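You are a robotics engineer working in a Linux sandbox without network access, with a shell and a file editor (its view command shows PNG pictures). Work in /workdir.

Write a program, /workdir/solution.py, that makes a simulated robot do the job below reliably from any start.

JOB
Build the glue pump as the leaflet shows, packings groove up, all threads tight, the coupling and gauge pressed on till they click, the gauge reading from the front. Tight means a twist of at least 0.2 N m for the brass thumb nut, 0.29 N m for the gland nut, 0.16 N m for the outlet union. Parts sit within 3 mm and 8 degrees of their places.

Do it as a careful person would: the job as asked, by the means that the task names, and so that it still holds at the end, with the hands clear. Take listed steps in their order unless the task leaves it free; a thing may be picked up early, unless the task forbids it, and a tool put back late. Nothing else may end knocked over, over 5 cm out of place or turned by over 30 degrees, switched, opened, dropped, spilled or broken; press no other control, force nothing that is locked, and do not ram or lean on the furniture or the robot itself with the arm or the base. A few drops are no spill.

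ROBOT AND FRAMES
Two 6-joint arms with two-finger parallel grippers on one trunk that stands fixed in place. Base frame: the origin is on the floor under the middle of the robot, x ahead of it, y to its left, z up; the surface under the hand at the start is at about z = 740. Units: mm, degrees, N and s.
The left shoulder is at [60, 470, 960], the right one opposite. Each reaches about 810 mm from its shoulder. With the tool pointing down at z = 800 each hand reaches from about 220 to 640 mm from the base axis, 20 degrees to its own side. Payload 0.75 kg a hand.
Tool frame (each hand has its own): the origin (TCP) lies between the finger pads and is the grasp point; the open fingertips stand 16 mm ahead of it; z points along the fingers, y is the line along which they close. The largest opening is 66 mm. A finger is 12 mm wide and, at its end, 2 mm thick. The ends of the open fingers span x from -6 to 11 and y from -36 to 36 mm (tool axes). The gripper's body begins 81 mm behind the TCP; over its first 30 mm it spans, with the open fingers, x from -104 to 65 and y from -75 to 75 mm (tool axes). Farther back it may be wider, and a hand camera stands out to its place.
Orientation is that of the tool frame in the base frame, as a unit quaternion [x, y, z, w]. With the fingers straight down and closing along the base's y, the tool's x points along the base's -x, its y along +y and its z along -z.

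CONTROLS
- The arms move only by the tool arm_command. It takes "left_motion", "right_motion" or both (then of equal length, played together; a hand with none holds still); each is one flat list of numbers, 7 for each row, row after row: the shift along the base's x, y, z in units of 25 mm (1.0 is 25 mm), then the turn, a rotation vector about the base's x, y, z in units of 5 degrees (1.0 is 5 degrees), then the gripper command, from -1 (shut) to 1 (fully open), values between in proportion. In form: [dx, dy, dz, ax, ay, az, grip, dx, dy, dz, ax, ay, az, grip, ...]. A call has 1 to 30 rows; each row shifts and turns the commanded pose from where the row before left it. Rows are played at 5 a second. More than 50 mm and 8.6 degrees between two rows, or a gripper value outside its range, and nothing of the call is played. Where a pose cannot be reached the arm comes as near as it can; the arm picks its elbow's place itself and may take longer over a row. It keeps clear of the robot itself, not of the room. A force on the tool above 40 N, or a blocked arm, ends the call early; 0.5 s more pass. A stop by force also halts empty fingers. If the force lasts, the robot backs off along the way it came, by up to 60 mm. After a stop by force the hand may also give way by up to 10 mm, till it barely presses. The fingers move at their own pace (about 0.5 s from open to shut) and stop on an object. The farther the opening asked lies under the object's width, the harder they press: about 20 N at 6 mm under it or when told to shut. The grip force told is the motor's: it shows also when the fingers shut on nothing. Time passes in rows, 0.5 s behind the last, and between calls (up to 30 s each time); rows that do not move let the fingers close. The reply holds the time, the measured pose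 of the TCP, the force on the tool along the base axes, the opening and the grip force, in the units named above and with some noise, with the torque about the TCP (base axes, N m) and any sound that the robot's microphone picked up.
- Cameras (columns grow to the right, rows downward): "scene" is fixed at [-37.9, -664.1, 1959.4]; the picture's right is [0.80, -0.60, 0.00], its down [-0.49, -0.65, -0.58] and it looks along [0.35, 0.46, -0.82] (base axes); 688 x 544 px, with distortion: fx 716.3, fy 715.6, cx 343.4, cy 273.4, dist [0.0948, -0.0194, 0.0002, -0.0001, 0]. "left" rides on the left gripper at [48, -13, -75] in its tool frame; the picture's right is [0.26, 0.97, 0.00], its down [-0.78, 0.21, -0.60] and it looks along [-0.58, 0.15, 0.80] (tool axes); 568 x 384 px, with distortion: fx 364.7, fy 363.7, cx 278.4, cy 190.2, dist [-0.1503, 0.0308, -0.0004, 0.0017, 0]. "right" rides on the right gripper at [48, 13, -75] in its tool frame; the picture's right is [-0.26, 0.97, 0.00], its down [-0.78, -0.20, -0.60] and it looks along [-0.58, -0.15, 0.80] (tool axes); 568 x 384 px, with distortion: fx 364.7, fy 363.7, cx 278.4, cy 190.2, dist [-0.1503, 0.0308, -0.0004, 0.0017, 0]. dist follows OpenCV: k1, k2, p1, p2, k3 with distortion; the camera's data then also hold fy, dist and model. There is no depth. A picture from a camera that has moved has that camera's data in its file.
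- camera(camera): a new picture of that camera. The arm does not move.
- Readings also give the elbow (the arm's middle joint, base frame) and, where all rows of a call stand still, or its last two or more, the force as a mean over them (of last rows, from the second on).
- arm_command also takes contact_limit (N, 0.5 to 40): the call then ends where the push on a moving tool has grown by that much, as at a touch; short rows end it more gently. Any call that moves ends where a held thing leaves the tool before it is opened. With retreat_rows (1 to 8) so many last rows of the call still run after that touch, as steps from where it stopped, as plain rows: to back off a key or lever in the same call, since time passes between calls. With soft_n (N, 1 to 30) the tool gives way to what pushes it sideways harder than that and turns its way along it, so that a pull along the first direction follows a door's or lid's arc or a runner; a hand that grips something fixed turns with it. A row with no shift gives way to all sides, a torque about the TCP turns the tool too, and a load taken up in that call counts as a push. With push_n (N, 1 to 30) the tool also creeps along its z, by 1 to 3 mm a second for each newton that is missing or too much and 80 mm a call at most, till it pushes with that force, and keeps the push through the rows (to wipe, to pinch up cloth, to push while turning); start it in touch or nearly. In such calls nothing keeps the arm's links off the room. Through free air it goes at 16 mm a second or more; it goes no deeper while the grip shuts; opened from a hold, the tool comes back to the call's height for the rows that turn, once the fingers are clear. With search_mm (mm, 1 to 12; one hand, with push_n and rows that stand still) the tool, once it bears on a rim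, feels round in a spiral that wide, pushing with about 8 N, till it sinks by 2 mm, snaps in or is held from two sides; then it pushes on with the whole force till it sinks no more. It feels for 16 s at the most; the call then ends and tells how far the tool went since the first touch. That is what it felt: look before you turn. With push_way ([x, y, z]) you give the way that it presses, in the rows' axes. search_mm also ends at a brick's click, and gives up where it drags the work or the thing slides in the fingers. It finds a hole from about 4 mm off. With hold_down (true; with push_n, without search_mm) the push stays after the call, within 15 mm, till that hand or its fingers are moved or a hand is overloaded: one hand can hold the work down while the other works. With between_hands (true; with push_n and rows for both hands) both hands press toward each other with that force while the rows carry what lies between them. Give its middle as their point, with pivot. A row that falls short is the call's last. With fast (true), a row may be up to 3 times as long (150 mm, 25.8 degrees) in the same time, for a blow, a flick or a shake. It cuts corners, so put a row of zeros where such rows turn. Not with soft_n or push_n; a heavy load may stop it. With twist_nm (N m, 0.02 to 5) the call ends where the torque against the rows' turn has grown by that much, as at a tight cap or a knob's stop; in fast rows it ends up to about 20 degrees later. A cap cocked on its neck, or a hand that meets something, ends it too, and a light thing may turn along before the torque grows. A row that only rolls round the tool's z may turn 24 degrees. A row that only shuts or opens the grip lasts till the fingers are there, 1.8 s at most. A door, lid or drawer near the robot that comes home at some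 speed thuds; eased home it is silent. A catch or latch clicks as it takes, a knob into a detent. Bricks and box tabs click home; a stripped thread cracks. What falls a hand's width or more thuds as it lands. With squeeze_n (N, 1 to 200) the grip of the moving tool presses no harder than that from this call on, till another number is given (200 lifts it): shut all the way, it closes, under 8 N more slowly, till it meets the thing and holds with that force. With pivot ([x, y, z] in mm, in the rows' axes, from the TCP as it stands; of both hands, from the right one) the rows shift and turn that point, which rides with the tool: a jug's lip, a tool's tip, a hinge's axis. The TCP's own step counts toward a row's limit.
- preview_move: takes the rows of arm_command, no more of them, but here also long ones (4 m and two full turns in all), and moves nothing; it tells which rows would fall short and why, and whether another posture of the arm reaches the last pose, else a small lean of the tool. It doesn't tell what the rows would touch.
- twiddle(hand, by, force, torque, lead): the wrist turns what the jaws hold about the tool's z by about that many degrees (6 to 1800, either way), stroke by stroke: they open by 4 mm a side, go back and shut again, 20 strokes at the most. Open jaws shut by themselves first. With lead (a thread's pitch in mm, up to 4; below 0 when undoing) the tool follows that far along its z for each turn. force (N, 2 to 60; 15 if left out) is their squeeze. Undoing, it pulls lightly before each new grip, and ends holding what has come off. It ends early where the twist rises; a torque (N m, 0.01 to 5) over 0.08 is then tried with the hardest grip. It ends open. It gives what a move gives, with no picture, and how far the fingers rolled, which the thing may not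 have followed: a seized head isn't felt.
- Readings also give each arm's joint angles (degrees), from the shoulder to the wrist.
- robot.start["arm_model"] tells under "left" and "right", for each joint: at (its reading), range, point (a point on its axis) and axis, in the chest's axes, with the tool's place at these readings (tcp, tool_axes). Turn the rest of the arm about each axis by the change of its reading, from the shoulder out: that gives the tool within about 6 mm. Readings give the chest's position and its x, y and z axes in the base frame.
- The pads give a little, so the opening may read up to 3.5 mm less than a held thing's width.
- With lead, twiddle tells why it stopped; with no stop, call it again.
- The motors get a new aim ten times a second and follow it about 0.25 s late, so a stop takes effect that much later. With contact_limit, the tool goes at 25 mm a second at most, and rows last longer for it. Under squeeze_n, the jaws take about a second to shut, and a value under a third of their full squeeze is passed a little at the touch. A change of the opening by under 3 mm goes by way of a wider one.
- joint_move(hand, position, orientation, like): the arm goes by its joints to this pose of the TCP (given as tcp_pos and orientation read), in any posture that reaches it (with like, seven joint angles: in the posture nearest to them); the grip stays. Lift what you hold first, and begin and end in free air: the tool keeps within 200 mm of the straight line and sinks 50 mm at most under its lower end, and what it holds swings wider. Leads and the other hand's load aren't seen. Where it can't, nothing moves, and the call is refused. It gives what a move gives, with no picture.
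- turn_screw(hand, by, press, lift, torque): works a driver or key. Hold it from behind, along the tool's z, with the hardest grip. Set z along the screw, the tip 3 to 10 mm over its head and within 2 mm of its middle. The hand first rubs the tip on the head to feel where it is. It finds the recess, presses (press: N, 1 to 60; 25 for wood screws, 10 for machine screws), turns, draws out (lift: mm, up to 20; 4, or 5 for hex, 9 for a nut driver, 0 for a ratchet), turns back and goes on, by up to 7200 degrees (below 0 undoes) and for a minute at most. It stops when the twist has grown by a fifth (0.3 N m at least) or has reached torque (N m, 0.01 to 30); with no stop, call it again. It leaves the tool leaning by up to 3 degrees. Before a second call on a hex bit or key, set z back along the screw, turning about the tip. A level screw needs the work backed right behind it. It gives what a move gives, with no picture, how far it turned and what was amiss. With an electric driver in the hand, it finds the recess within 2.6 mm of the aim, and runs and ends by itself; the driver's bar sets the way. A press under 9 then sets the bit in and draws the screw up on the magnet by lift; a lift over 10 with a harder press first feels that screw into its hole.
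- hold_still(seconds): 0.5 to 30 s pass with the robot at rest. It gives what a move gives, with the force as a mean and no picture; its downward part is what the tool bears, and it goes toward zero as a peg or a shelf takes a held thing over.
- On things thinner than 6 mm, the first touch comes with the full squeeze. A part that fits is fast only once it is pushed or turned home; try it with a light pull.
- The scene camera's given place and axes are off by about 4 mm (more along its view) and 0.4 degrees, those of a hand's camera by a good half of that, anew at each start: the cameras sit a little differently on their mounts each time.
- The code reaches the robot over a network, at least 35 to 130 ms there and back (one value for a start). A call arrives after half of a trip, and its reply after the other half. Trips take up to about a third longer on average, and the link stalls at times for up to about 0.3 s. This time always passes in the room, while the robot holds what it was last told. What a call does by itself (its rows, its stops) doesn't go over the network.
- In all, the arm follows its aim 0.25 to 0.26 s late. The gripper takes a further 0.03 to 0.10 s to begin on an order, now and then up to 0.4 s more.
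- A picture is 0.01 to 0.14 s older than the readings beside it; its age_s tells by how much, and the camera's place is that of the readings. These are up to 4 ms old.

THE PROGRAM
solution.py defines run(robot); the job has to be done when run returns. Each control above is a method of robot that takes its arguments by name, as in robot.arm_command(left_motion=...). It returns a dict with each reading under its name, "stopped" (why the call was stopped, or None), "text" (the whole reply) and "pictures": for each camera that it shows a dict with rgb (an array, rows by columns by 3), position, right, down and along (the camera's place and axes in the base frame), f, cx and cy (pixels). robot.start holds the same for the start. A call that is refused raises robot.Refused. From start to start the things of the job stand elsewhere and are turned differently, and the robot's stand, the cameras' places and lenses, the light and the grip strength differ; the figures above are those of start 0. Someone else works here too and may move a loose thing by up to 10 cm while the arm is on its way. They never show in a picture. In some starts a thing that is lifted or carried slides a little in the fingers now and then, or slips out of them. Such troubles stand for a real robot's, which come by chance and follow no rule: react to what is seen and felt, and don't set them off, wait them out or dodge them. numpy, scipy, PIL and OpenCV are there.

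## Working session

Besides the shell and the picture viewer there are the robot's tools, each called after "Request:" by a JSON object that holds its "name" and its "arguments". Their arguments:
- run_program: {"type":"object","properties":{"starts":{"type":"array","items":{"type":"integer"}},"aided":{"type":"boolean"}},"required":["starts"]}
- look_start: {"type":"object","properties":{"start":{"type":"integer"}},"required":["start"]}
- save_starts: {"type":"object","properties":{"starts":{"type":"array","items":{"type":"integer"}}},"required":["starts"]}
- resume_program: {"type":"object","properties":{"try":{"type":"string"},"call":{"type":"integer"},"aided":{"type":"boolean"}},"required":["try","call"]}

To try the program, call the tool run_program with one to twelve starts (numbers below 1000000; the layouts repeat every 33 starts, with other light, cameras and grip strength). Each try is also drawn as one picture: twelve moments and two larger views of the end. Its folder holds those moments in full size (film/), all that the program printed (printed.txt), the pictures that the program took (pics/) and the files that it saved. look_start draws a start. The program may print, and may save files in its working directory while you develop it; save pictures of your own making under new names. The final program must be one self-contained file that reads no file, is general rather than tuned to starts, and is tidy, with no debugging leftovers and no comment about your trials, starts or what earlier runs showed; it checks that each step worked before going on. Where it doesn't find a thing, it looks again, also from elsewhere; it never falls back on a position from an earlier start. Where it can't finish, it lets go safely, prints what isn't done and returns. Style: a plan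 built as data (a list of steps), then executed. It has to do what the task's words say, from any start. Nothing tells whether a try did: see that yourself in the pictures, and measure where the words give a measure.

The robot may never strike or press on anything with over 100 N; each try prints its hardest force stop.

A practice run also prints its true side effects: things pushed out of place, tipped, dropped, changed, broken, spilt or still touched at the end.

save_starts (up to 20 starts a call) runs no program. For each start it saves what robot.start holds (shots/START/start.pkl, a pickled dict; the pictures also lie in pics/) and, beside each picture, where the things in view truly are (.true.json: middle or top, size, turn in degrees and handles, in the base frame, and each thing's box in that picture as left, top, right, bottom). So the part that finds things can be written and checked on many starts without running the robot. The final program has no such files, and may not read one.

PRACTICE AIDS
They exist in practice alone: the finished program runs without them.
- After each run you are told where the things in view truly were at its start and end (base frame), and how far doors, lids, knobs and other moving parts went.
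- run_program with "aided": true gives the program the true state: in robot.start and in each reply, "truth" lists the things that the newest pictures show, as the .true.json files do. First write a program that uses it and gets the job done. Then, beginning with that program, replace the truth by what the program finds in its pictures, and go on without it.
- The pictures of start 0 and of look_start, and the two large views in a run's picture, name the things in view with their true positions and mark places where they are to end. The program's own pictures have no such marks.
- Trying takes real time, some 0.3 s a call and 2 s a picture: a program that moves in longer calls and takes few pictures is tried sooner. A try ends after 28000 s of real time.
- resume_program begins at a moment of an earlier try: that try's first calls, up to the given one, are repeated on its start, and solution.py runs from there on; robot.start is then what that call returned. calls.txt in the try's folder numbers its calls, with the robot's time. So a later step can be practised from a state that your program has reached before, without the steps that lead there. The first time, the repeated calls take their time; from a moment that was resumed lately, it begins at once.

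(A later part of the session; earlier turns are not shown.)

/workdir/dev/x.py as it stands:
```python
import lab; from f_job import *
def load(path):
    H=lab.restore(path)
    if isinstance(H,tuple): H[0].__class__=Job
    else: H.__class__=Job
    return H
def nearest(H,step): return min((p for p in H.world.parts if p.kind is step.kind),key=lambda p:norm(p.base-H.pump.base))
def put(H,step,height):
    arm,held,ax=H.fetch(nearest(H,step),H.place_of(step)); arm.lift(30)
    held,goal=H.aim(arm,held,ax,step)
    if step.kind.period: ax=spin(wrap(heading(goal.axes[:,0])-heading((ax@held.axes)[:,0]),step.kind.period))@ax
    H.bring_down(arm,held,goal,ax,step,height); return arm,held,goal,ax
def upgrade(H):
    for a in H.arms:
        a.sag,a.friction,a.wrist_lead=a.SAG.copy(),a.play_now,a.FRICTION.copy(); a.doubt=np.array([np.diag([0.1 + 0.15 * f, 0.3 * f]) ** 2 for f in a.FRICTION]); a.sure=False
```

```bash
cd /workdir && wc -l src/*.py dev/*.py solution.py && cat solution.py && cat src/a_arm.py
```

```text
  305 src/a_arm.py
  132 src/b_shapes.py
  225 src/c_sight.py
  222 src/d_world.py
  263 src/e_hands.py
  178 src/f_job.py
   22 dev/data.py
   41 dev/ex.py
   14 dev/geo.py
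   25 dev/kin.py
   54 dev/lab.py
   52 dev/m0.py
    4 dev/ov.py
    8 dev/pics.py
   14 dev/rec.py
   16 dev/sheet.py
   20 dev/v0.py
   80 dev/v1.py
   15 dev/x.py
    9 solution.py
 1699 total
import sys; sys.path[:0]=['/workdir/dev','/workdir/src']
from x import *
def run(robot):
    robot=lab.begin(robot); H,seen=load('/workdir/runs/026_start19/cp_on14.pkl')
    H.pump.kind=Kind('pump',face=FOOT.face,pieces=[*FOOT.pieces]+[(s.kind,s.at) for s in PLAN[:8]+PLAN[10:14]],lines=FOOT.lines)
    step=PLAN[14]; seen.base[:2]=H.place_of(step).base[:2]; arm,ax=H.tighten(seen,step); H.let_go(arm,seen); H.inspect(arm,ax,step); H.add_to_pump(step); lab.save('s14',H)
    step=PLAN[15]; arm,held,goal,ax=put(H,step,152); H.press(arm,held,goal,step); H.let_go(arm,held); H.inspect(arm,ax,step); H.add_to_pump(step); lab.save('s15',H)
    step=PLAN[16]; arm,held,goal,ax=put(H,step,step.value); H.let_go(arm,held); H.inspect(arm,ax,step); H.add_to_pump(step); lab.save('s16',H)
    step=PLAN[17]; arm,held,goal,ax=put(H,step,step.value[0]); H.let_go(arm,held); seen=H.inspect(arm,ax,step); lab.save(f'on17',(H,seen))
import cv2
import numpy as np
from scipy import ndimage
from scipy.spatial.transform import Rotation

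TABLE = 740.0
UP = np.array([0.0, 0.0, 1.0])
DOWN = np.diag([-1.0, 1.0, -1.0])
JOINTS = [0, 1, 3, 4, 5, 6]
WRIST = 200.0
REACH = 590.0
WIDEST = 66.0
norm = np.linalg.norm


class Trouble(Exception):
    """A step, or one attempt at it, did not work."""


def turn(vector):
    """Rotation matrix of a rotation vector in degrees."""
    return cv2.Rodrigues(np.radians(np.asarray(vector, float)))[0]


def spin(degrees):
    return turn([0, 0, degrees])


def turn_between(before, after):
    return Rotation.from_matrix(after @ before.T).as_rotvec(degrees=True)


def heading(vector):
    return np.degrees(np.arctan2(vector[1], vector[0]))


def wrap(degrees, period=360):
    return (degrees + period / 2) % period - period / 2


def cross(a, b):
    return a[..., [1, 2, 0]] * b[..., [2, 0, 1]] - a[..., [2, 0, 1]] * b[..., [1, 2, 0]]


def hand_axes(bearing, lean=0.0):
    """Fingers down, camera looking toward bearing, fingertips leaning that way."""
    return spin(bearing) @ turn([0, -lean, 0]) @ DOWN


def squared(matrix):
    left, _, right = np.linalg.svd(np.array(matrix, float))
    return left @ right


def camera_axes(picture):
    return squared([picture["right"], picture["down"], picture["along"]]).T


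# ------------------------------------------------------------------ the arms

class Arm:
    """Moves one hand to true poses, allowing for joint offsets and joint friction."""

    FRICTION = np.array([0.14, 1.2, 0.33, 0.15, 0.2, 0.3])
    SAG = np.array([0.0, -1.3, -0.45, 0.05, 0.1, 0.0])
    STIFFNESS = np.array([1350.0, 2300.0, 2700.0, 500.0, 750.0, 180.0])

    def __init__(self, robot, name):
        self.robot, self.name = robot, name
        self.errors = np.zeros(15)  # joint offsets, camera shift, camera turn, shoulder shift
        model, chest = robot.start["arm_model"][name], np.array(robot.start["chest position"])
        self.home = np.array(model["at"])[JOINTS]
        self.limits = np.array(model["range"])[JOINTS]
        self.points = np.array(model["point"])[JOINTS] + chest
        self.axes = np.array(model["axis"])[JOINTS]
        self.axes /= norm(self.axes, axis=1)[:, None]
        self.tool = np.array(model["tcp"]) + chest, squared(model["tool_axes"]).T
        self.shoulder = self.points[1]
        self.read(robot.start)
        (at, axes, _), picture = self.forward(self.joints), robot.start["pictures"][name]
        self.mount = axes.T @ (picture["position"] - at), axes.T @ camera_axes(picture)
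        self.grip = self.opening
        self.sag, self.friction, self.wrist_lead = self.SAG.copy(), self.FRICTION.copy(), self.FRICTION.copy()
        self.doubt = np.array([np.diag([0.1 + 0.15 * f, 0.3 * f]) ** 2 for f in self.FRICTION])
        self.lose_aim()

    def forward(self, joints):
        """Tool position, tool axes and Jacobian (per radian) at these joint angles."""
        rotation, shift, axes, points = np.eye(3), np.zeros(3), [], []
        for axis, point, angle in zip(self.axes, self.points, joints - self.home):
            axes.append(rotation @ axis)
            points.append(rotation @ point + shift)
            step = turn(axis * angle)
            shift = rotation @ (point - step @ point) + shift
            rotation = rotation @ step
        position, axes = rotation @ self.tool[0] + shift, np.array(axes)
        return position, rotation @ self.tool[1], np.c_[cross(axes, position - points), axes].T

    def inverse(self, position, axes, joints):
        joints = np.array(joints, float)
        for _ in range(40):
            at, turned, jacobian = self.forward(joints)
            miss = np.r_[position - at, np.radians(turn_between(turned, axes))]
            step = np.degrees(np.linalg.lstsq(jacobian, miss, rcond=None)[0])
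            joints += step * min(1, 15 / (abs(step).max() + 1e-9))
            if abs(step).max() < 2e-3:
                return joints
        raise Trouble(f"the {self.name} hand does not reach {np.round(position)}")

    def read(self, reply):
        self.reply = reply
        self.read_pose = (np.array(reply[self.name + "_tcp_pos"]),
                          Rotation.from_quat(reply[self.name + "_orientation"]).as_matrix())
        self.joints = np.array(reply[self.name + "_joint angles"])[JOINTS]
        at, _, jacobian = self.forward(self.joints)
        self.joints += np.degrees(np.linalg.pinv(jacobian[:3]) @ (self.read_pose[0] - at))
        self.opening = reply[self.name + "_opening"]

    def truly(self, joints):
        position, axes, jacobian = self.forward(joints + self.errors[:6])
        return position + self.errors[12:], axes, jacobian

    def pose(self):
        """Where the tool truly is."""
        return self.truly(self.joints)[:2]

    def solve(self, position, axes, near=None):
        """Motor angles that truly put the tool at this pose."""
        if near is None:
            out = position - WRIST * axes[:, 2] - self.shoulder
            roll = wrap(heading(axes[:, 1]) - 90 - heading(out))
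            near = np.array([heading(out) * self.axes[0, 2], 20, 90, 0, 65, roll * np.sign(self.axes[5, 2])])
        return self.inverse(position - self.errors[12:], axes, near + self.errors[:6]) - self.errors[:6]

    def play(self, aims, rest=0, **options):
        """Sends motor angles as rows; returns why the robot stopped, if it did."""
        aims = list(aims) + [aims[-1]] * rest
        for first in range(0, len(aims), 30):
            rows, (at, turned, _) = [], self.forward(self.aim)
            for self.aim in aims[first:first + 30]:
                position, axes, _ = self.forward(self.aim)
                rows += [*(position - at) / 25, *turn_between(turned, axes) / 5, np.clip(self.grip / 33 - 1, -1, 1)]
                at, turned = position, axes
            self.read(self.robot.arm_command(**{self.name + "_motion": [float(v) for v in rows]}, **options))
            if self.reply["stopped"] or "out of reach" in self.reply["text"]:
                self.lose_aim()
                return self.reply["stopped"] or "fell short"
        return None

    def lose_aim(self):
        """After a stop, the commanded pose is only roughly known."""
        self.aim, self.strain, self.sure = self.joints.copy(), np.zeros(6), False

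    def regain_aim(self):
        """A move by the joints, to where the arm already is, sets the commanded pose exactly."""
        aim = self.joints + self.lead(self.joints, 0)
        position, axes, _ = self.forward(aim)
        try:
            self.read(self.robot.joint_move(hand=self.name, position=position.tolist(), like=self.reply[self.name + "_joint angles"],
                                            orientation=Rotation.from_matrix(axes).as_quat().tolist()))
            self.aim, self.sure = aim, True
        except self.robot.Refused:
            self.sure = False

    def shares(self, joints):
        """The shares of the learnt sag and friction that each joint has in this posture."""
        position, axes, _ = self.forward(joints)
        reach = norm((position - WRIST * axes[:, 2] - self.shoulder)[:2])
        return np.array([[1, reach / 470, 1, 1, 1, 1], [1, 0.36 + reach / 800, 1, 1, 1, 1]])

    def lead(self, joints, way):
        """How far the command has to lie from these angles for the joints to move that way."""
        return (self.shares(joints) * [self.sag, way * self.friction]).sum(0)

    def follow(self, path, rest=1, force=(0, 0, 0), learn=True, **options):
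        """Runs along motor angles, leading each joint by its friction, and at the end by a force to exert."""
        before, last, lead, aims = self.joints, self.joints, self.aim - self.joints - self.strain, []
        way, strain = np.zeros(6), self.forward(path[-1])[2][:3].T @ force / self.STIFFNESS
        for number, joints in enumerate(path, 1):
            moving = abs(joints - last) > 0.04
            way = np.where(moving, np.sign(joints - last), way)
            last = np.where(moving, joints, last)
            lead = np.where(moving, self.lead(joints, way), lead)
            aims.append(joints + lead + self.strain + (strain - self.strain) * number / len(path))
        self.strain = strain
        stopped = self.play(self.split(aims, 3 if options.get("fast") else 1), rest, **options)
        self.doubt += np.diag([0.003, 0.002]) ** 2 * norm(self.joints[1:3] - before[1:3]) ** 2 + np.diag([2e-4, 1e-4])
        if learn and self.sure and not strain.any():
            self.learn_friction(way, self.joints - before)
        return stopped

    def learn_friction(self, way, moved):
        shares, surprises = self.shares(self.joints), self.aim - self.joints - self.lead(self.joints, way)
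        for joint in np.flatnonzero(way):
            if abs(moved[joint]) > 0.06 or surprises[joint] * way[joint] > 0:
                sense, doubt = shares[:, joint] * [1, way[joint]], self.doubt[joint]
                gain = doubt @ sense / (sense @ doubt @ sense + 0.13 ** 2)
                self.sag[joint] += gain[0] * np.clip(surprises[joint], -1, 1)
                self.friction[joint] += gain[1] * np.clip(surprises[joint], -1, 1)
                doubt -= np.outer(gain, sense @ doubt)
        self.friction = np.clip(self.friction, 0.3 * self.FRICTION, 2.5 * self.FRICTION)

    def relax(self):
        """Puts the command where it draws no joint either way."""
        self.strain = np.zeros(6)
        return self.play(self.split([self.joints + self.lead(self.joints, 0)]))

    def split(self, aims, stride=1):
        """Adds rows between aims that lie too far apart for one row."""
        rows, last = [], self.aim
        for aim in aims:
            (at, turned, _), (position, axes, _) = self.forward(last), self.forward(aim)
            count = int(max(norm(position - at) / 46, norm(turn_between(turned, axes)) / 8.2) / stride) + 1
            rows += list(np.linspace(last, aim, count + 1)[1:])
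            last = aim
        return rows

    def line(self, position, axes, step=30.0, start=None):
        """Motor angles along a straight line that slows toward its end."""
        path = [self.joints if start is None else start]
        at, turned, _ = self.truly(path[0])
        rotation = turn_between(turned, axes)
        count = int(max(norm(position - at) / step, norm(rotation) / 6)) + 1
        shares = np.linspace(0, 1, count + 1)[1:]
        if norm(position - at) > 8:
            shares = np.r_[shares[:-1], 1 - 0.3 / count, 1]
        for share in shares:
            path.append(self.solve(at + share * (position - at), turn(share * rotation) @ turned, path[-1]))
        return path[1:]

    def swing(self, position, axes, start=None):
        """Motor angles for a long move at height, around the shoulder."""
        start = self.joints if start is None else start
        at, goal = self.truly(start)[0], self.solve(position, axes)
        count = int(max(norm(position - at) / 38, abs(goal - start).max() / 7)) + 1
        path = []
        for share in np.r_[np.linspace(0, 1, count + 1)[1:-1], 1 - 0.3 / count]:
            joints = start + share * (goal - start)
            point, turned, _ = self.truly(joints)
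            point[2] = at[2] + share * (position[2] - at[2])
            path.append(self.solve(self.within_reach(point, turned), turned, joints))
        return path + [goal]

    def within_reach(self, position, axes):
        """The position, drawn toward the shoulder as far as the arm's length asks."""
        out = position - WRIST * axes[:, 2] - self.shoulder
        spare = np.sqrt(max(REACH ** 2 - out[2] ** 2, 0)) / norm(out[:2])
        return position - np.r_[out[:2], 0] * max(1 - spare, 0)

    def go(self, path, **options):
        """Follows a path through free air."""
        stopped = self.follow(path, **options)
        if stopped:
            raise Trouble(f"the {self.name} arm was stopped: {stopped}")

    def rates(self, point):
        """Where a point of the tool is, and how it moves for each degree of each joint."""
        position, axes, jacobian = self.truly(self.joints)
        return position + axes @ point, np.radians(jacobian[:3] + cross(jacobian[3:].T, axes @ point).T)

    def trim(self, point, goal, tolerance, arc=False):
        """Brings a point of the tool over goal, or onto the shoulder's arc through it.

        The joints stick and slip, so the wrist takes a run-up and tries till it comes to rest well.
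        """
        for _ in range(9):
            at, rates = self.rates(point)
            miss = (goal - at - arc * rates[:, 1] * (goal - at)[2] / rates[2, 1])[:2]
            step = np.linalg.solve(rates[:2, 3:5], miss)
            off = abs(step) * norm(rates[:2, 3:5], axis=0) > tolerance
            if not off.any():
                break
            if norm(miss) > 4:
                position, axes = self.pose()
                self.go(self.line(position + [*miss, 0], axes))
                continue
            way, target = np.r_[0, 0, 0, -1.0 * off, 0], self.joints + np.r_[0, 0, 0, step, 0]
            aim = target + self.lead(target, 0) + way * self.wrist_lead
            aim = np.where(way, aim, self.joints + self.lead(target, 0))
            self.play([aim - way * share for share in (1.7, 1.7, 0.8, 0.2, 0)])
            self.wrist_lead += 0.5 * way * np.clip(target - self.joints, -0.5, 0.5)
        note("trim", tries=_, miss=miss)

    def sink(self, point, height):
        """Lowers a point of the tool with the shoulder alone, so that the wrist holds still if it meets something."""
        at, rates = self.rates(point)
        angle = np.eye(6)[1] * (height - at[2]) / rates[2, 1]
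        return self.follow(np.linspace(self.joints, self.joints + angle, int(abs(height - at[2]) / 2.5) + 2)[1:], learn=False)

    def wiggle(self, width):
        """Lets the wrist circle, widening and narrowing again; width in degrees."""
        centre = self.aim.copy()
        centre[3:5] = (self.joints + self.strain + self.sag)[3:5]
        shares = np.r_[np.linspace(0.35, 1, 15), np.linspace(0.9, 0, 9)]
        angles = np.arange(len(shares)) * np.pi / 3.5
        return self.play(centre + width * (shares * [np.cos(angles), np.sin(angles)]).T @ np.eye(6)[3:5])

    def lift(self, height, step=30.0, **options):
        position, axes = self.pose()
        return self.follow(self.line(position + height * UP, axes, step), **options)

    def set_grip(self, opening, **options):
        self.grip = min(opening, WIDEST)
        self.doubt[1:3, 0, 0] += 0.03
        return self.play([self.aim], **options)
```

```bash
cd /workdir && cat src/b_shapes.py src/c_sight.py
```

```text
from a_arm import *


# ------------------------------------------------------------------ the parts

class Kind:
    """A sort of part: turned profiles of (radius, height), listed from the bore over the top and down."""

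    def __init__(self, name, colour=None, face=None, profile=(), ball=0.0, pieces=(), lines=(), ground=None, period=0):
        self.name, self.colour, self.face, self.ball = name, colour, face, ball
        self.period = period
        self.ground = ground or face and ("table", face[2] + 8)
        if ball:
            angles = np.linspace(0, np.pi, 9)
            profile = [(0.97 * ball * np.sin(a), ball * (1 + 0.97 * np.cos(a)), 0) for a in angles]
        self.cones, self.rings = np.zeros((0, 6)), np.zeros((0, 6))
        self.lines = np.array(lines, float).reshape(-1, 6)
        if len(profile):
            corners = np.array([corner[:2] for corner in profile], float)
            along = np.diff(corners, axis=0)
            out = along[:, ::-1] * [-1, 1] / norm(along, axis=1)[:, None]
            out = np.vstack([out[:1], out[:-1] + out[1:], out[-1:]])
            sharp = [len(corner) == 2 and corner[0] > 0 for corner in profile]
            self.cones = np.c_[0 * along, corners[:-1], corners[1:]]
            self.rings = np.c_[0 * corners, corners, out / norm(out, axis=1)[:, None]][sharp]
        for piece, (x, y, z) in pieces:
            self.cones = np.vstack([self.cones, piece.cones + [x, y, 0, z, 0, z]])
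            self.rings = np.vstack([self.rings, piece.rings + [x, y, 0, z, 0, 0]])
        self.pieces = pieces
        self.height = self.cones[:, 3].max()
        self.radius = (norm(self.cones[:, :2], axis=1) + self.cones[:, [2, 4]].max(1)).max()
        self.mark = np.array([0, 0, face[0] if face else self.height])

    def blocks(self, starts, ways):
        """Which of these rays, in the part's own frame, hit it."""
        cx, cy, r0, z0, r1, z1 = self.cones.T
        (x, y, z), (dx, dy, dz) = starts.T[:, :, None], ways.T[:, :, None]
        x, y, flat = x - cx, y - cy, z0 == z1
        slope = (r1 - r0) / np.where(flat, 1, z1 - z0)
        r, dr = r0 + slope * (z - z0), slope * dz
        a, b, c = dx * dx + dy * dy - dr * dr + 1e-12, x * dx + y * dy - r * dr, x * x + y * y - r * r
        root = np.sqrt(np.maximum(b * b - a * c, 0))
        t = (z0 - z) / (dz + 1e-12)
        r = np.hypot(x + t * dx, y + t * dy)
        hit = flat & (t > 0) & ((r - r0) * (r - r1) <= 0)
        for t in (-b - root) / a, (-b + root) / a:
            hit |= ~flat & (root > 0) & (t > 0) & ((z + t * dz - z0) * (z + t * dz - z1) <= 0)
        return hit.any(1)

    def outline(self, eye, step):
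        """Points and tangents of the edges that show from eye, in the part's own frame."""
        edges = []
        for x, y, r, z, out, up in self.rings:
            count = max(10, int(2 * np.pi * r / step))
            angles = (np.arange(count) + 0.5) * 2 * np.pi / count
            radial = np.c_[np.cos(angles), np.sin(angles), 0 * angles]
            edges.append(np.c_[radial * r + [x, y, z], cross(UP, radial), radial * out + up * UP])
        lines = [(line[:3], line[3:], UP) for line in self.lines]
        for x, y, r, top, r1, bottom in self.cones:
            away = eye[:2] - [x, y]
            if r == r1 and top - bottom > 4 and norm(away) > 1.3 * r:
                for side in -1, 1:
                    radial = spin(heading(away) + side * np.degrees(np.arccos(r / norm(away))))[:, 0]
                    lines.append((radial * r + [x, y, bottom], radial * r + [x, y, top], radial))
        for start, end, out in lines:
            count = max(1, int(norm(end - start) / step / 2))
            points = start + (np.arange(count)[:, None] + 0.5) / count * (end - start)
            edges.append(np.c_[points, np.tile(np.r_[(end - start) / norm(end - start), out], (count, 1))])
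        if self.ball:
            # What shows of a polished ball is the mirrored horizon.
            toward = (eye - self.ball * UP) / norm(eye - self.ball * UP)
            angles = np.linspace(0, 2 * np.pi, max(20, int(5 * self.ball / step)), endpoint=False)
            out = toward + np.c_[np.cos(angles), np.sin(angles), 0 * angles]
            out /= norm(out, axis=1)[:, None]
            along = np.roll(out, 1, 0) - np.roll(out, -1, 0)
            edges.append(np.c_[self.ball * (UP + out), along / norm(along, axis=1)[:, None], out])
        points, tangents, out = np.split(np.vstack(edges), 3, axis=1)
        shows = ~self.blocks(points + 0.12 * out, eye - points)
        return points[shows], tangents[shows]


class Body:
    """A part at a place: base is the middle of its underside."""

    def __init__(self, kind, base, axes=np.eye(3)):
        self.kind, self.base, self.axes = kind, np.array(base, float), axes
        self.support = self.shown = 0.0

    def point(self, *local):
        return self.base + self.axes @ np.array(local, float)

    def mark(self):
        return self.point(*self.kind.mark)

    def blocks(self, points, eye):
        return self.kind.blocks((points - self.base) @ self.axes, (eye - points) @ self.axes)


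PACKING = [(6.4, 0), (6.4, 8), (8.4, 8), (9.7, 5, 0), (11.1, 8), (13, 8), (13, 0)]
SEAT = Kind("valve seat", "white", (16, 8.8, 15), [(5.8, 0), (5.8, 13), (8.8, 16), (15, 16), (15, 0)])
LARGE_BALL = Kind("large ball", "bright", (13, 0, 6.8), ball=9.5)
SMALL_BALL = Kind("small ball", "bright", (9.6, 0, 5), ball=7)
CAGE = Kind("ball cage", "brass", (34, 0, 17.6), [(0, 34), (17.2, 34), (18.5, 32.7), (18.5, 0)])
CYLINDER = Kind("cylinder", "steel", (76, 19.8, 22.3),
                [(19.8, 0, 0), (19.8, 76), (22.3, 76), (22.3, 61.5), (27, 61.5), (27, 58), (24, 58, 0), (24, 0)])
GASKET = Kind("gasket", "orange", (8, 22.6, 27.4), [(22.6, 0), (22.6, 8), (27.4, 8), (27.4, 0)])
PISTON = Kind("piston", "white", (16, 0, 19), [(0, 101), (4, 101), (6, 98), (6, 16), (19, 16), (19, 0)])
NUT = Kind("thumb nut", "brass", (15, 4.3, 13.2),
           [(4.3, 0, 0), (4.3, 15), (13.2, 15), (13.5, 5.5), (8.5, 5, 0), (8.5, 0)])
RING = Kind("support ring", "brass", (8, 6.6, 13), [(6.3, 0), (6.3, 7), (7.5, 8), (13, 8), (13, 0)])
BLUE = Kind("blue packing", "blue", (8, 6.4, 13), PACKING)
WHITE = Kind("white packing", "white", (8, 6.4, 13), PACKING)
GLAND = Kind("gland nut", "brass", (22, 6.7, 22.7), [(6.7, 16, 0), (6.7, 22), (22.8, 22), (22.8, 0)])
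COUPLING = Kind("coupling", "red", (25, 0, 10),
                [(0, 25), (10, 25), (10, 21.3), (8.5, 21.3, 0), (8.5, 17.4, 0), (11, 17.4), (11, 0)])
UNION = Kind("outlet union", "steel", (29, 0, 15), [(0, 45), (4, 45), (4, 31.5), (15, 29), (15, 0)])
GAUGE = Kind("gauge", "white", (30, 0, 19.5), [(0, 30), (19.5, 30), (21.5, 30.5), (21.5, 15), (11.5, 15, 0), (11.5, 0)], period=360)
BOX = Kind("stuffing box", "steel", (43, 14, 18), [(13.5, 14, 0), (13.5, 41.5), (15, 43), (18, 43), (18, 19, 0), (28.5, 19), (28.5, 0)])
EAR = Kind("ear", "green", (17.3, 4.8, 12.5), [(4.8, 6, 0), (4.8, 17.3), (12.5, 17.3), (12.5, 6)])
POCKET = Kind("pocket", "steel", (26.5, 15.5, 19), [(5.8, 20), (15.5, 20, 0), (15.5, 26.5), (19, 26.5), (19, 20)])
STUD = Kind("stud", "steel", (121, 0, 3.5), [(0, 121), (2.9, 121), (4, 119.5, 0), (4, 97, 0), (6.5, 97), (6.5, 20)])
BOSS = Kind("outlet boss", "steel", (34, 4.3, 11), [(4.3, 20, 0), (4.3, 32), (6.5, 34), (11, 34), (11, 20)])
NIPPLE = Kind("gauge nipple", "brass", (38, 0, 4.5), [(0, 38), (4.5, 38), (4.5, 25)])
NEEDLE = 225
CORNERS = [spin(angle)[:, 0] * 58 for angle in (90, 210, 330)]
BOSS_AT, NIPPLE_AT = (97, 8.6, 0), (-95, 9.6, 0)
PLATE = [(-122, -49, 18), (122, -49, 18), (122, 71, 18), (-122, 71, 18)]
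CASTING = Kind("top casting", "steel", BOX.face, pieces=[(BOX, (0, 0, 0))] + [(EAR, at) for at in CORNERS], ground=("table", 48), period=120)
FOOT = Kind("pump foot", "steel", POCKET.face, lines=[a + b for a, b in zip(PLATE, PLATE[1:] + PLATE[:1])],
            pieces=[(POCKET, (0, 0, 0)), (BOSS, BOSS_AT), (NIPPLE, NIPPLE_AT)] + [(STUD, at) for at in CORNERS], ground=("green", 28))
LOOSE = {SEAT: 1, LARGE_BALL: 1, CAGE: 1, CYLINDER: 1, GASKET: 1, PISTON: 1, CASTING: 1, NUT: 3, RING: 1,
         BLUE: 2, WHITE: 1, GLAND: 1, COUPLING: 1, SMALL_BALL: 1, UNION: 1, GAUGE: 1}
from b_shapes import *
import copy
from scipy import fft, special


# ------------------------------------------------------------------ the pictures

FINGER = np.array([(16, -0.3, 9.2, 0, 2), (-25, -17, 19, 3.5, 18), (-36, -21, 27, 4.5, 23),
                   (-48, -26, 30, 6, 26), (-58, -23, 24, 7, 26.5)])


def sample(picture, pixels):
    grid = pixels.reshape(-1, pixels.shape[-2], 2).astype(np.float32)
    found = cv2.remap(picture, grid, None, cv2.INTER_LINEAR, borderMode=cv2.BORDER_REPLICATE)
    return found.reshape(pixels.shape[:-1] + picture.shape[2:])


def edge_field(picture):
    """Each pixel's edge direction as a doubled angle, of length near 1 on a clear edge."""
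    dx, dy = (cv2.Sobel(picture, -1, a, 1 - a, scale=1 / 8) for a in (1, 0))
    xx, yy, xy = (cv2.transform(a * b, np.ones((1, 3))) for a, b in ((dx, dx), (dy, dy), (dx, dy)))
    return np.dstack([xx - yy, 2 * xy]) / (xx + yy + 50)[..., None]


class View:
    """One picture of a hand's camera, and where that camera truly was."""

    def __init__(self, arm, picture):
        self.arm, self.opening, self.rgb = arm, arm.opening, picture["rgb"]
        self.focus = np.array([picture["f"], picture.get("fy", picture["f"])])
        self.middle, self.lens = np.array([picture["cx"], picture["cy"]]), np.array(picture["dist"], float)
        hand = camera_axes(picture) @ arm.mount[1].T
        self.joints = arm.inverse(picture["position"] - hand @ arm.mount[0], hand, arm.joints)
        self.place()
        self.free = self.beside_fingers()

    def place(self):
        errors, mount = self.arm.errors, self.arm.mount
        self.at, self.hand, self.jacobian = self.arm.truly(self.joints)
        self.eye = self.at + self.hand @ (mount[0] + errors[6:9])
        self.axes = self.hand @ turn(errors[9:12]) @ mount[1]

    def imagined(self, joints):
        """What this camera would take in from another posture."""
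        view = copy.copy(self)
        view.joints = joints
        view.place()
        return view

    @property
    def picture(self):
        return cv2.GaussianBlur(self.rgb.astype(np.float32), (0, 0), 0.7)

    def pixels(self, points):
        local = (points - self.eye) @ self.axes
        x, y = (np.clip(local[..., k] / np.maximum(local[..., 2], 1), -1.5, 1.5) for k in (0, 1))
        (k1, k2, p1, p2, k3), r = self.lens, x * x + y * y
        gain = 1 + r * (k1 + r * (k2 + r * k3)) + 2 * (p1 * y + p2 * x)
        return np.stack([x * gain + p2 * r, y * gain + p1 * r], -1) * self.focus + self.middle

    def beside_fingers(self):
        free = np.zeros(self.rgb.shape[:2], np.uint8)
        free[1:-1, 1:-1] = 1
        for side in -1, 1:
            for pair in zip(FINGER, FINGER[1:]):
                corners = np.array([(x, side * (self.opening / 2 + y), row[0])
                                    for row in pair for x in row[1:3] for y in row[3:]])
                hull = cv2.convexHull(self.pixels(self.at + corners @ self.hand.T).astype(np.int32))
                cv2.fillConvexPoly(free, hull, 0)
        return cv2.erode(free, cv2.getStructuringElement(cv2.MORPH_ELLIPSE, (11, 11)))

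    def shows(self, pixels):
        return sample(self.free, pixels) > 0

    def edges(self, body, others=(), spacing=3.0, near=None):
        """The body's visible edge points, their pixels, the normals there, and the visible share."""
        step = spacing * norm(body.mark() - self.eye) / self.focus[0]
        points, tangents = body.kind.outline((self.eye - body.base) @ body.axes, step)
        points, tangents = body.base + points @ body.axes.T, tangents @ body.axes.T
        if near:
            close = norm(points - near[0], axis=1) < near[1]
            points, tangents = points[close], tangents[close]
        if not len(points):
            return points, points[:, :2], points[:, :2], 0.0
        pixels = self.pixels(points)
        along = self.pixels(points + 0.1 * tangents) - pixels
        normals = along[:, ::-1] * [-1, 1] / (norm(along, axis=1)[:, None] + 1e-9)
        keep = self.shows(pixels)
        for other in others:
            keep[keep] = ~other.blocks(points[keep] + 0.004 * (self.eye - points[keep]), self.eye)
        return points[keep], pixels[keep], normals[keep], keep.mean()

    def search(self, field, body, others, reach, near):
        """The shift of the body, across the line of sight, that lays its edges on the picture's."""
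        _, pixels, normals, _ = self.edges(body, others, 4.0, near)
        if len(pixels) < 8:
            return 0.0, np.zeros(3)
        depth = (body.mark() - self.eye) @ self.axes[:, 2]
        reach = int(reach * self.focus[0] / depth) + 2
        steps = np.arange(-reach, reach + 1, 1 + reach // 16)
        shifts = np.stack(np.meshgrid(steps, steps), -1).reshape(-1, 2)
        doubled = np.c_[normals[:, 0] ** 2 - normals[:, 1] ** 2, 2 * normals.prod(1)]
        scores = (sample(field, pixels + shifts[:, None]) * doubled).sum(2).mean(1)
        best = np.argmax(scores - 0.03 * (norm(shifts, axis=1) / reach) ** 2)
        level = np.eye(3)[:2]
        rates = self.pixels(body.mark() + level) - self.pixels(body.mark())
        return scores[best], np.linalg.lstsq(rates.T, shifts[best], rcond=None)[0] @ level

    def nearest_edges(self, picture, pixels, normals, width):
        """How far along each normal the picture's edge lies, and how clear it is."""
        offsets = np.arange(-width - 1.5, width + 1.51, 0.5)
        across, along = pixels[:, None] + offsets[:, None] * normals[:, None], normals[:, None, ::-1] * [1, -1]
        profile = sum(sample(picture, across + k * along) for k in (-1, 0, 1)) / 3
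        slope, offsets = norm(profile[:, 2:] - profile[:, :-2], axis=2), offsets[2:-2]
        before, here, after = slope[:, :-2], slope[:, 1:-1], slope[:, 2:]
        merit = (here >= before) * (here > after) * np.sqrt(here) * np.exp(-(offsets / width) ** 2)
        best = np.arange(len(merit)), merit.argmax(1)
        before, here, after, found = before[best], here[best], after[best], merit[best] > 0
        miss = offsets[best[1]] + found * 0.25 * (before - after) / np.minimum(before - 2 * here + after, -1e-6)
        return miss, found * here ** 2 / (here ** 2 + 64)

    def fit(self, guess, others=(), reach=0.0, doubt=(5, 5, 0.01, 0.01, 0.01, 3), frame=np.eye(3), near=None):
        """The pose near guess that the picture shows. doubt: mm along and degrees about frame's axes."""
        picture, body = self.picture, Body(guess.kind, guess.base, guess.axes)
        if reach:
            body.base += self.search(cv2.GaussianBlur(edge_field(picture), (0, 0), 1), body, others, reach, near)[1]
        prior, moved = np.diag(np.r_[doubt[:3], np.radians(doubt[3:])] ** -2.0), np.zeros(6)
        for width in 3.5, 2.5, 2.0, 1.5, 1.5:
            points, pixels, normals, body.shown = self.edges(body, others, near=near)
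            if len(points) < 12:
                body.support = 0.0
                return body
            miss, clear = self.nearest_edges(picture, pixels, normals, width)
            rates = np.stack([((self.pixels(points + 0.01 * way) - pixels) * normals).sum(1) for way in np.eye(3)], 1)
            mark = body.mark()
            rates = 100 * np.c_[rates @ frame, cross(points - mark, rates) @ frame]
            step = np.zeros(6)
            for _ in range(3):
                weights = clear / (1 + ((miss - rates @ step) / (0.4 * width)) ** 2) / 4
                step = np.linalg.solve((rates.T * weights) @ rates + prior, (rates.T * weights) @ miss - prior @ moved)
            moved += step
            rotation = turn(np.degrees(frame @ step[3:]))
            body.axes, body.base = rotation @ body.axes, mark + frame @ step[:3] + rotation @ (body.base - mark)
            body.support = np.mean(clear * np.exp(-(miss - rates @ step) ** 2))
        return body

    def table_colour(self):
        """The table is the bluest large surface in a picture."""
        colours = cv2.blur(self.rgb, (5, 5))[::4, ::4][self.free[::4, ::4] > 0]
        colours = colours[colours[:, 1] > 55]
        if len(colours) < 100:
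            return np.array([130, 150, 165])
        blueness = tint_of(colours) @ [-1, 1] - abs(tint_of(colours).sum(1) + 0.07) / 2
        return np.median(colours[abs(blueness - np.percentile(blueness, 85)) < 0.05], 0)

    def turned_to_fit(self, body):
        """How well each heading, in steps of one degree, lays the body's edges on the picture's."""
        points, tangents = body.kind.outline(UP * 1e4, 4.0)
        spins = np.array([spin(angle).T for angle in range(360)])
        pixels = self.pixels(body.base + points @ spins)
        x, y = np.moveaxis(self.pixels(body.base + (points + 0.1 * tangents) @ spins) - pixels, -1, 0)
        field = sample(cv2.GaussianBlur(edge_field(self.picture), (0, 0), 1.5), pixels)
        agreement = (field[..., 0] * (y * y - x * x) - field[..., 1] * 2 * x * y) / (x * x + y * y + 1e-9)
        return ((agreement - 0.1) * self.shows(pixels)).mean(1)

    def needle(self, gauge):
        """How red the dial is along each heading, in steps of one degree."""
        spokes = np.array([spin(angle)[:, 0] for angle in range(360)])[:, None] * np.arange(6, 15, 0.5)[:, None]
        pixels = self.pixels(gauge.mark() + spokes)
        red = tint_of(sample(self.picture, pixels))[..., 0]
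        return ndimage.gaussian_filter1d(((red - np.median(red)) * self.shows(pixels)).mean(1), 2, mode="wrap")

    def candidates(self, kinds):
        """Places on the table where a round top face of these kinds seems to lie."""
        height, size = self.eye[2] - TABLE, 600
        scale, nadir = height / 300, self.eye[:2]
        ahead = self.axes[:2, 2] / max(-self.axes[2, 2], 0.5)
        corner = nadir + ahead * height * 0.8 - size / 2 * scale
        grid = np.dstack([*np.meshgrid(np.arange(size), np.arange(size), indexing="ij")]) * scale + corner
        pixels = self.pixels(np.dstack([grid, np.full((size, size), TABLE)]))
        flat, free = sample(self.picture, pixels), self.shows(pixels)
        kx, ky = np.meshgrid(fft.fftfreq(size), fft.rfftfreq(size), indexing="ij")
        k, angle = (2 * np.pi * np.hypot(kx, ky) + 1e-6).astype(np.float32), np.arctan2(ky, kx).astype(np.float32)
        field, soft = edge_field(flat) * free[..., None], np.exp(-0.3 * k * k)
        edges = soft * (fft.rfft2(field[..., 1]) * np.sin(2 * angle) - fft.rfft2(field[..., 0]) * np.cos(2 * angle))
        tints = {name: soft * fft.rfft2(like * free) for name, like in likeness(flat, self.table_colour()).items()}
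        for kind in kinds:
            z, inner, outer = kind.face
            grow = height / (height - z)
            radii = [r * grow / scale * k for r in (inner, outer) if r]
            rings = fft.irfft2(edges * sum(special.j0(x) - 2 * special.j1(x) / x for x in radii)) / len(radii)
            tint = fft.irfft2(tints[kind.colour] * special.j0((inner + outer) / 2 * grow / scale * k))
            around = fft.irfft2(tints[kind.ground[0]] * special.j0(kind.ground[1] * grow / scale * k))
            score = rings * (0.15 + 0.85 * tint) * np.clip(around / (0.85 if kind.ball else 0.6) + 0.1, 0, 1)
            peaks = np.argwhere((score == cv2.dilate(score, np.ones((15, 15)))) & (score > 0.22))
            for peak in sorted(peaks, key=lambda at: -score[tuple(at)])[:LOOSE.get(kind, 1) + 3]:
                yield score[tuple(peak)], Body(kind, [*nadir + (grid[tuple(peak)] - nadir) / grow, TABLE])


def tint_of(rgb):
    """Redness and blueness against green, which do not change with the brightness."""
    logs = np.log(np.asarray(rgb, np.float32) + 8)
    return logs[..., [0, 2]] - logs[..., 1:2]


def likeness(rgb, table):
    """How much each pixel looks like each of the materials."""
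    red, blue = np.moveaxis(tint_of(rgb) - tint_of(table), -1, 0)
    light = rgb[..., 1] / np.float32(table[1])
    glare = np.clip((rgb.min(-1) - 205) / 30, 0, 1)

    def within(value, low, high, soft=0.06):
        return np.clip(np.minimum(value - low, high - value) / soft + 0.5, 0, 1)

    return {"table": within(red, -0.13, 0.08, 0.04) * within(blue, -0.07, 0.1, 0.04) * within(light, 0.5, 9),
            "black": within(light, -1, 0.55) * within(blue, -0.15, 0.2),
            "bright": within(light / (cv2.medianBlur(rgb[..., 1].astype(np.uint8), 31) + 1.0) * table[1], 1.08, 9, 0.15)
            * within(blue, -0.3, 0.1),
            "steel": within(red, -0.2, 0.24) * within(blue, -0.2, 0.15),
            "white": np.maximum(within(red - blue, 0.09, 0.42) * within(blue, -0.24, 0.03), glare),
            "brass": np.maximum(within(red, 0.1, 0.55) * within(blue, -1.4, -0.2), 0.7 * glare),
            "orange": within(red, 0.5, 1.3) * within(blue, -1.5, -0.33),
            "red": within(red, 0.7, 3) * within(blue, -0.35, 0.3),
            "blue": within(red, -2, -0.25) * within(blue, 0.15, 1),
            "green": within(red, -0.8, -0.04) * within(blue, -0.6, -0.16)}
```

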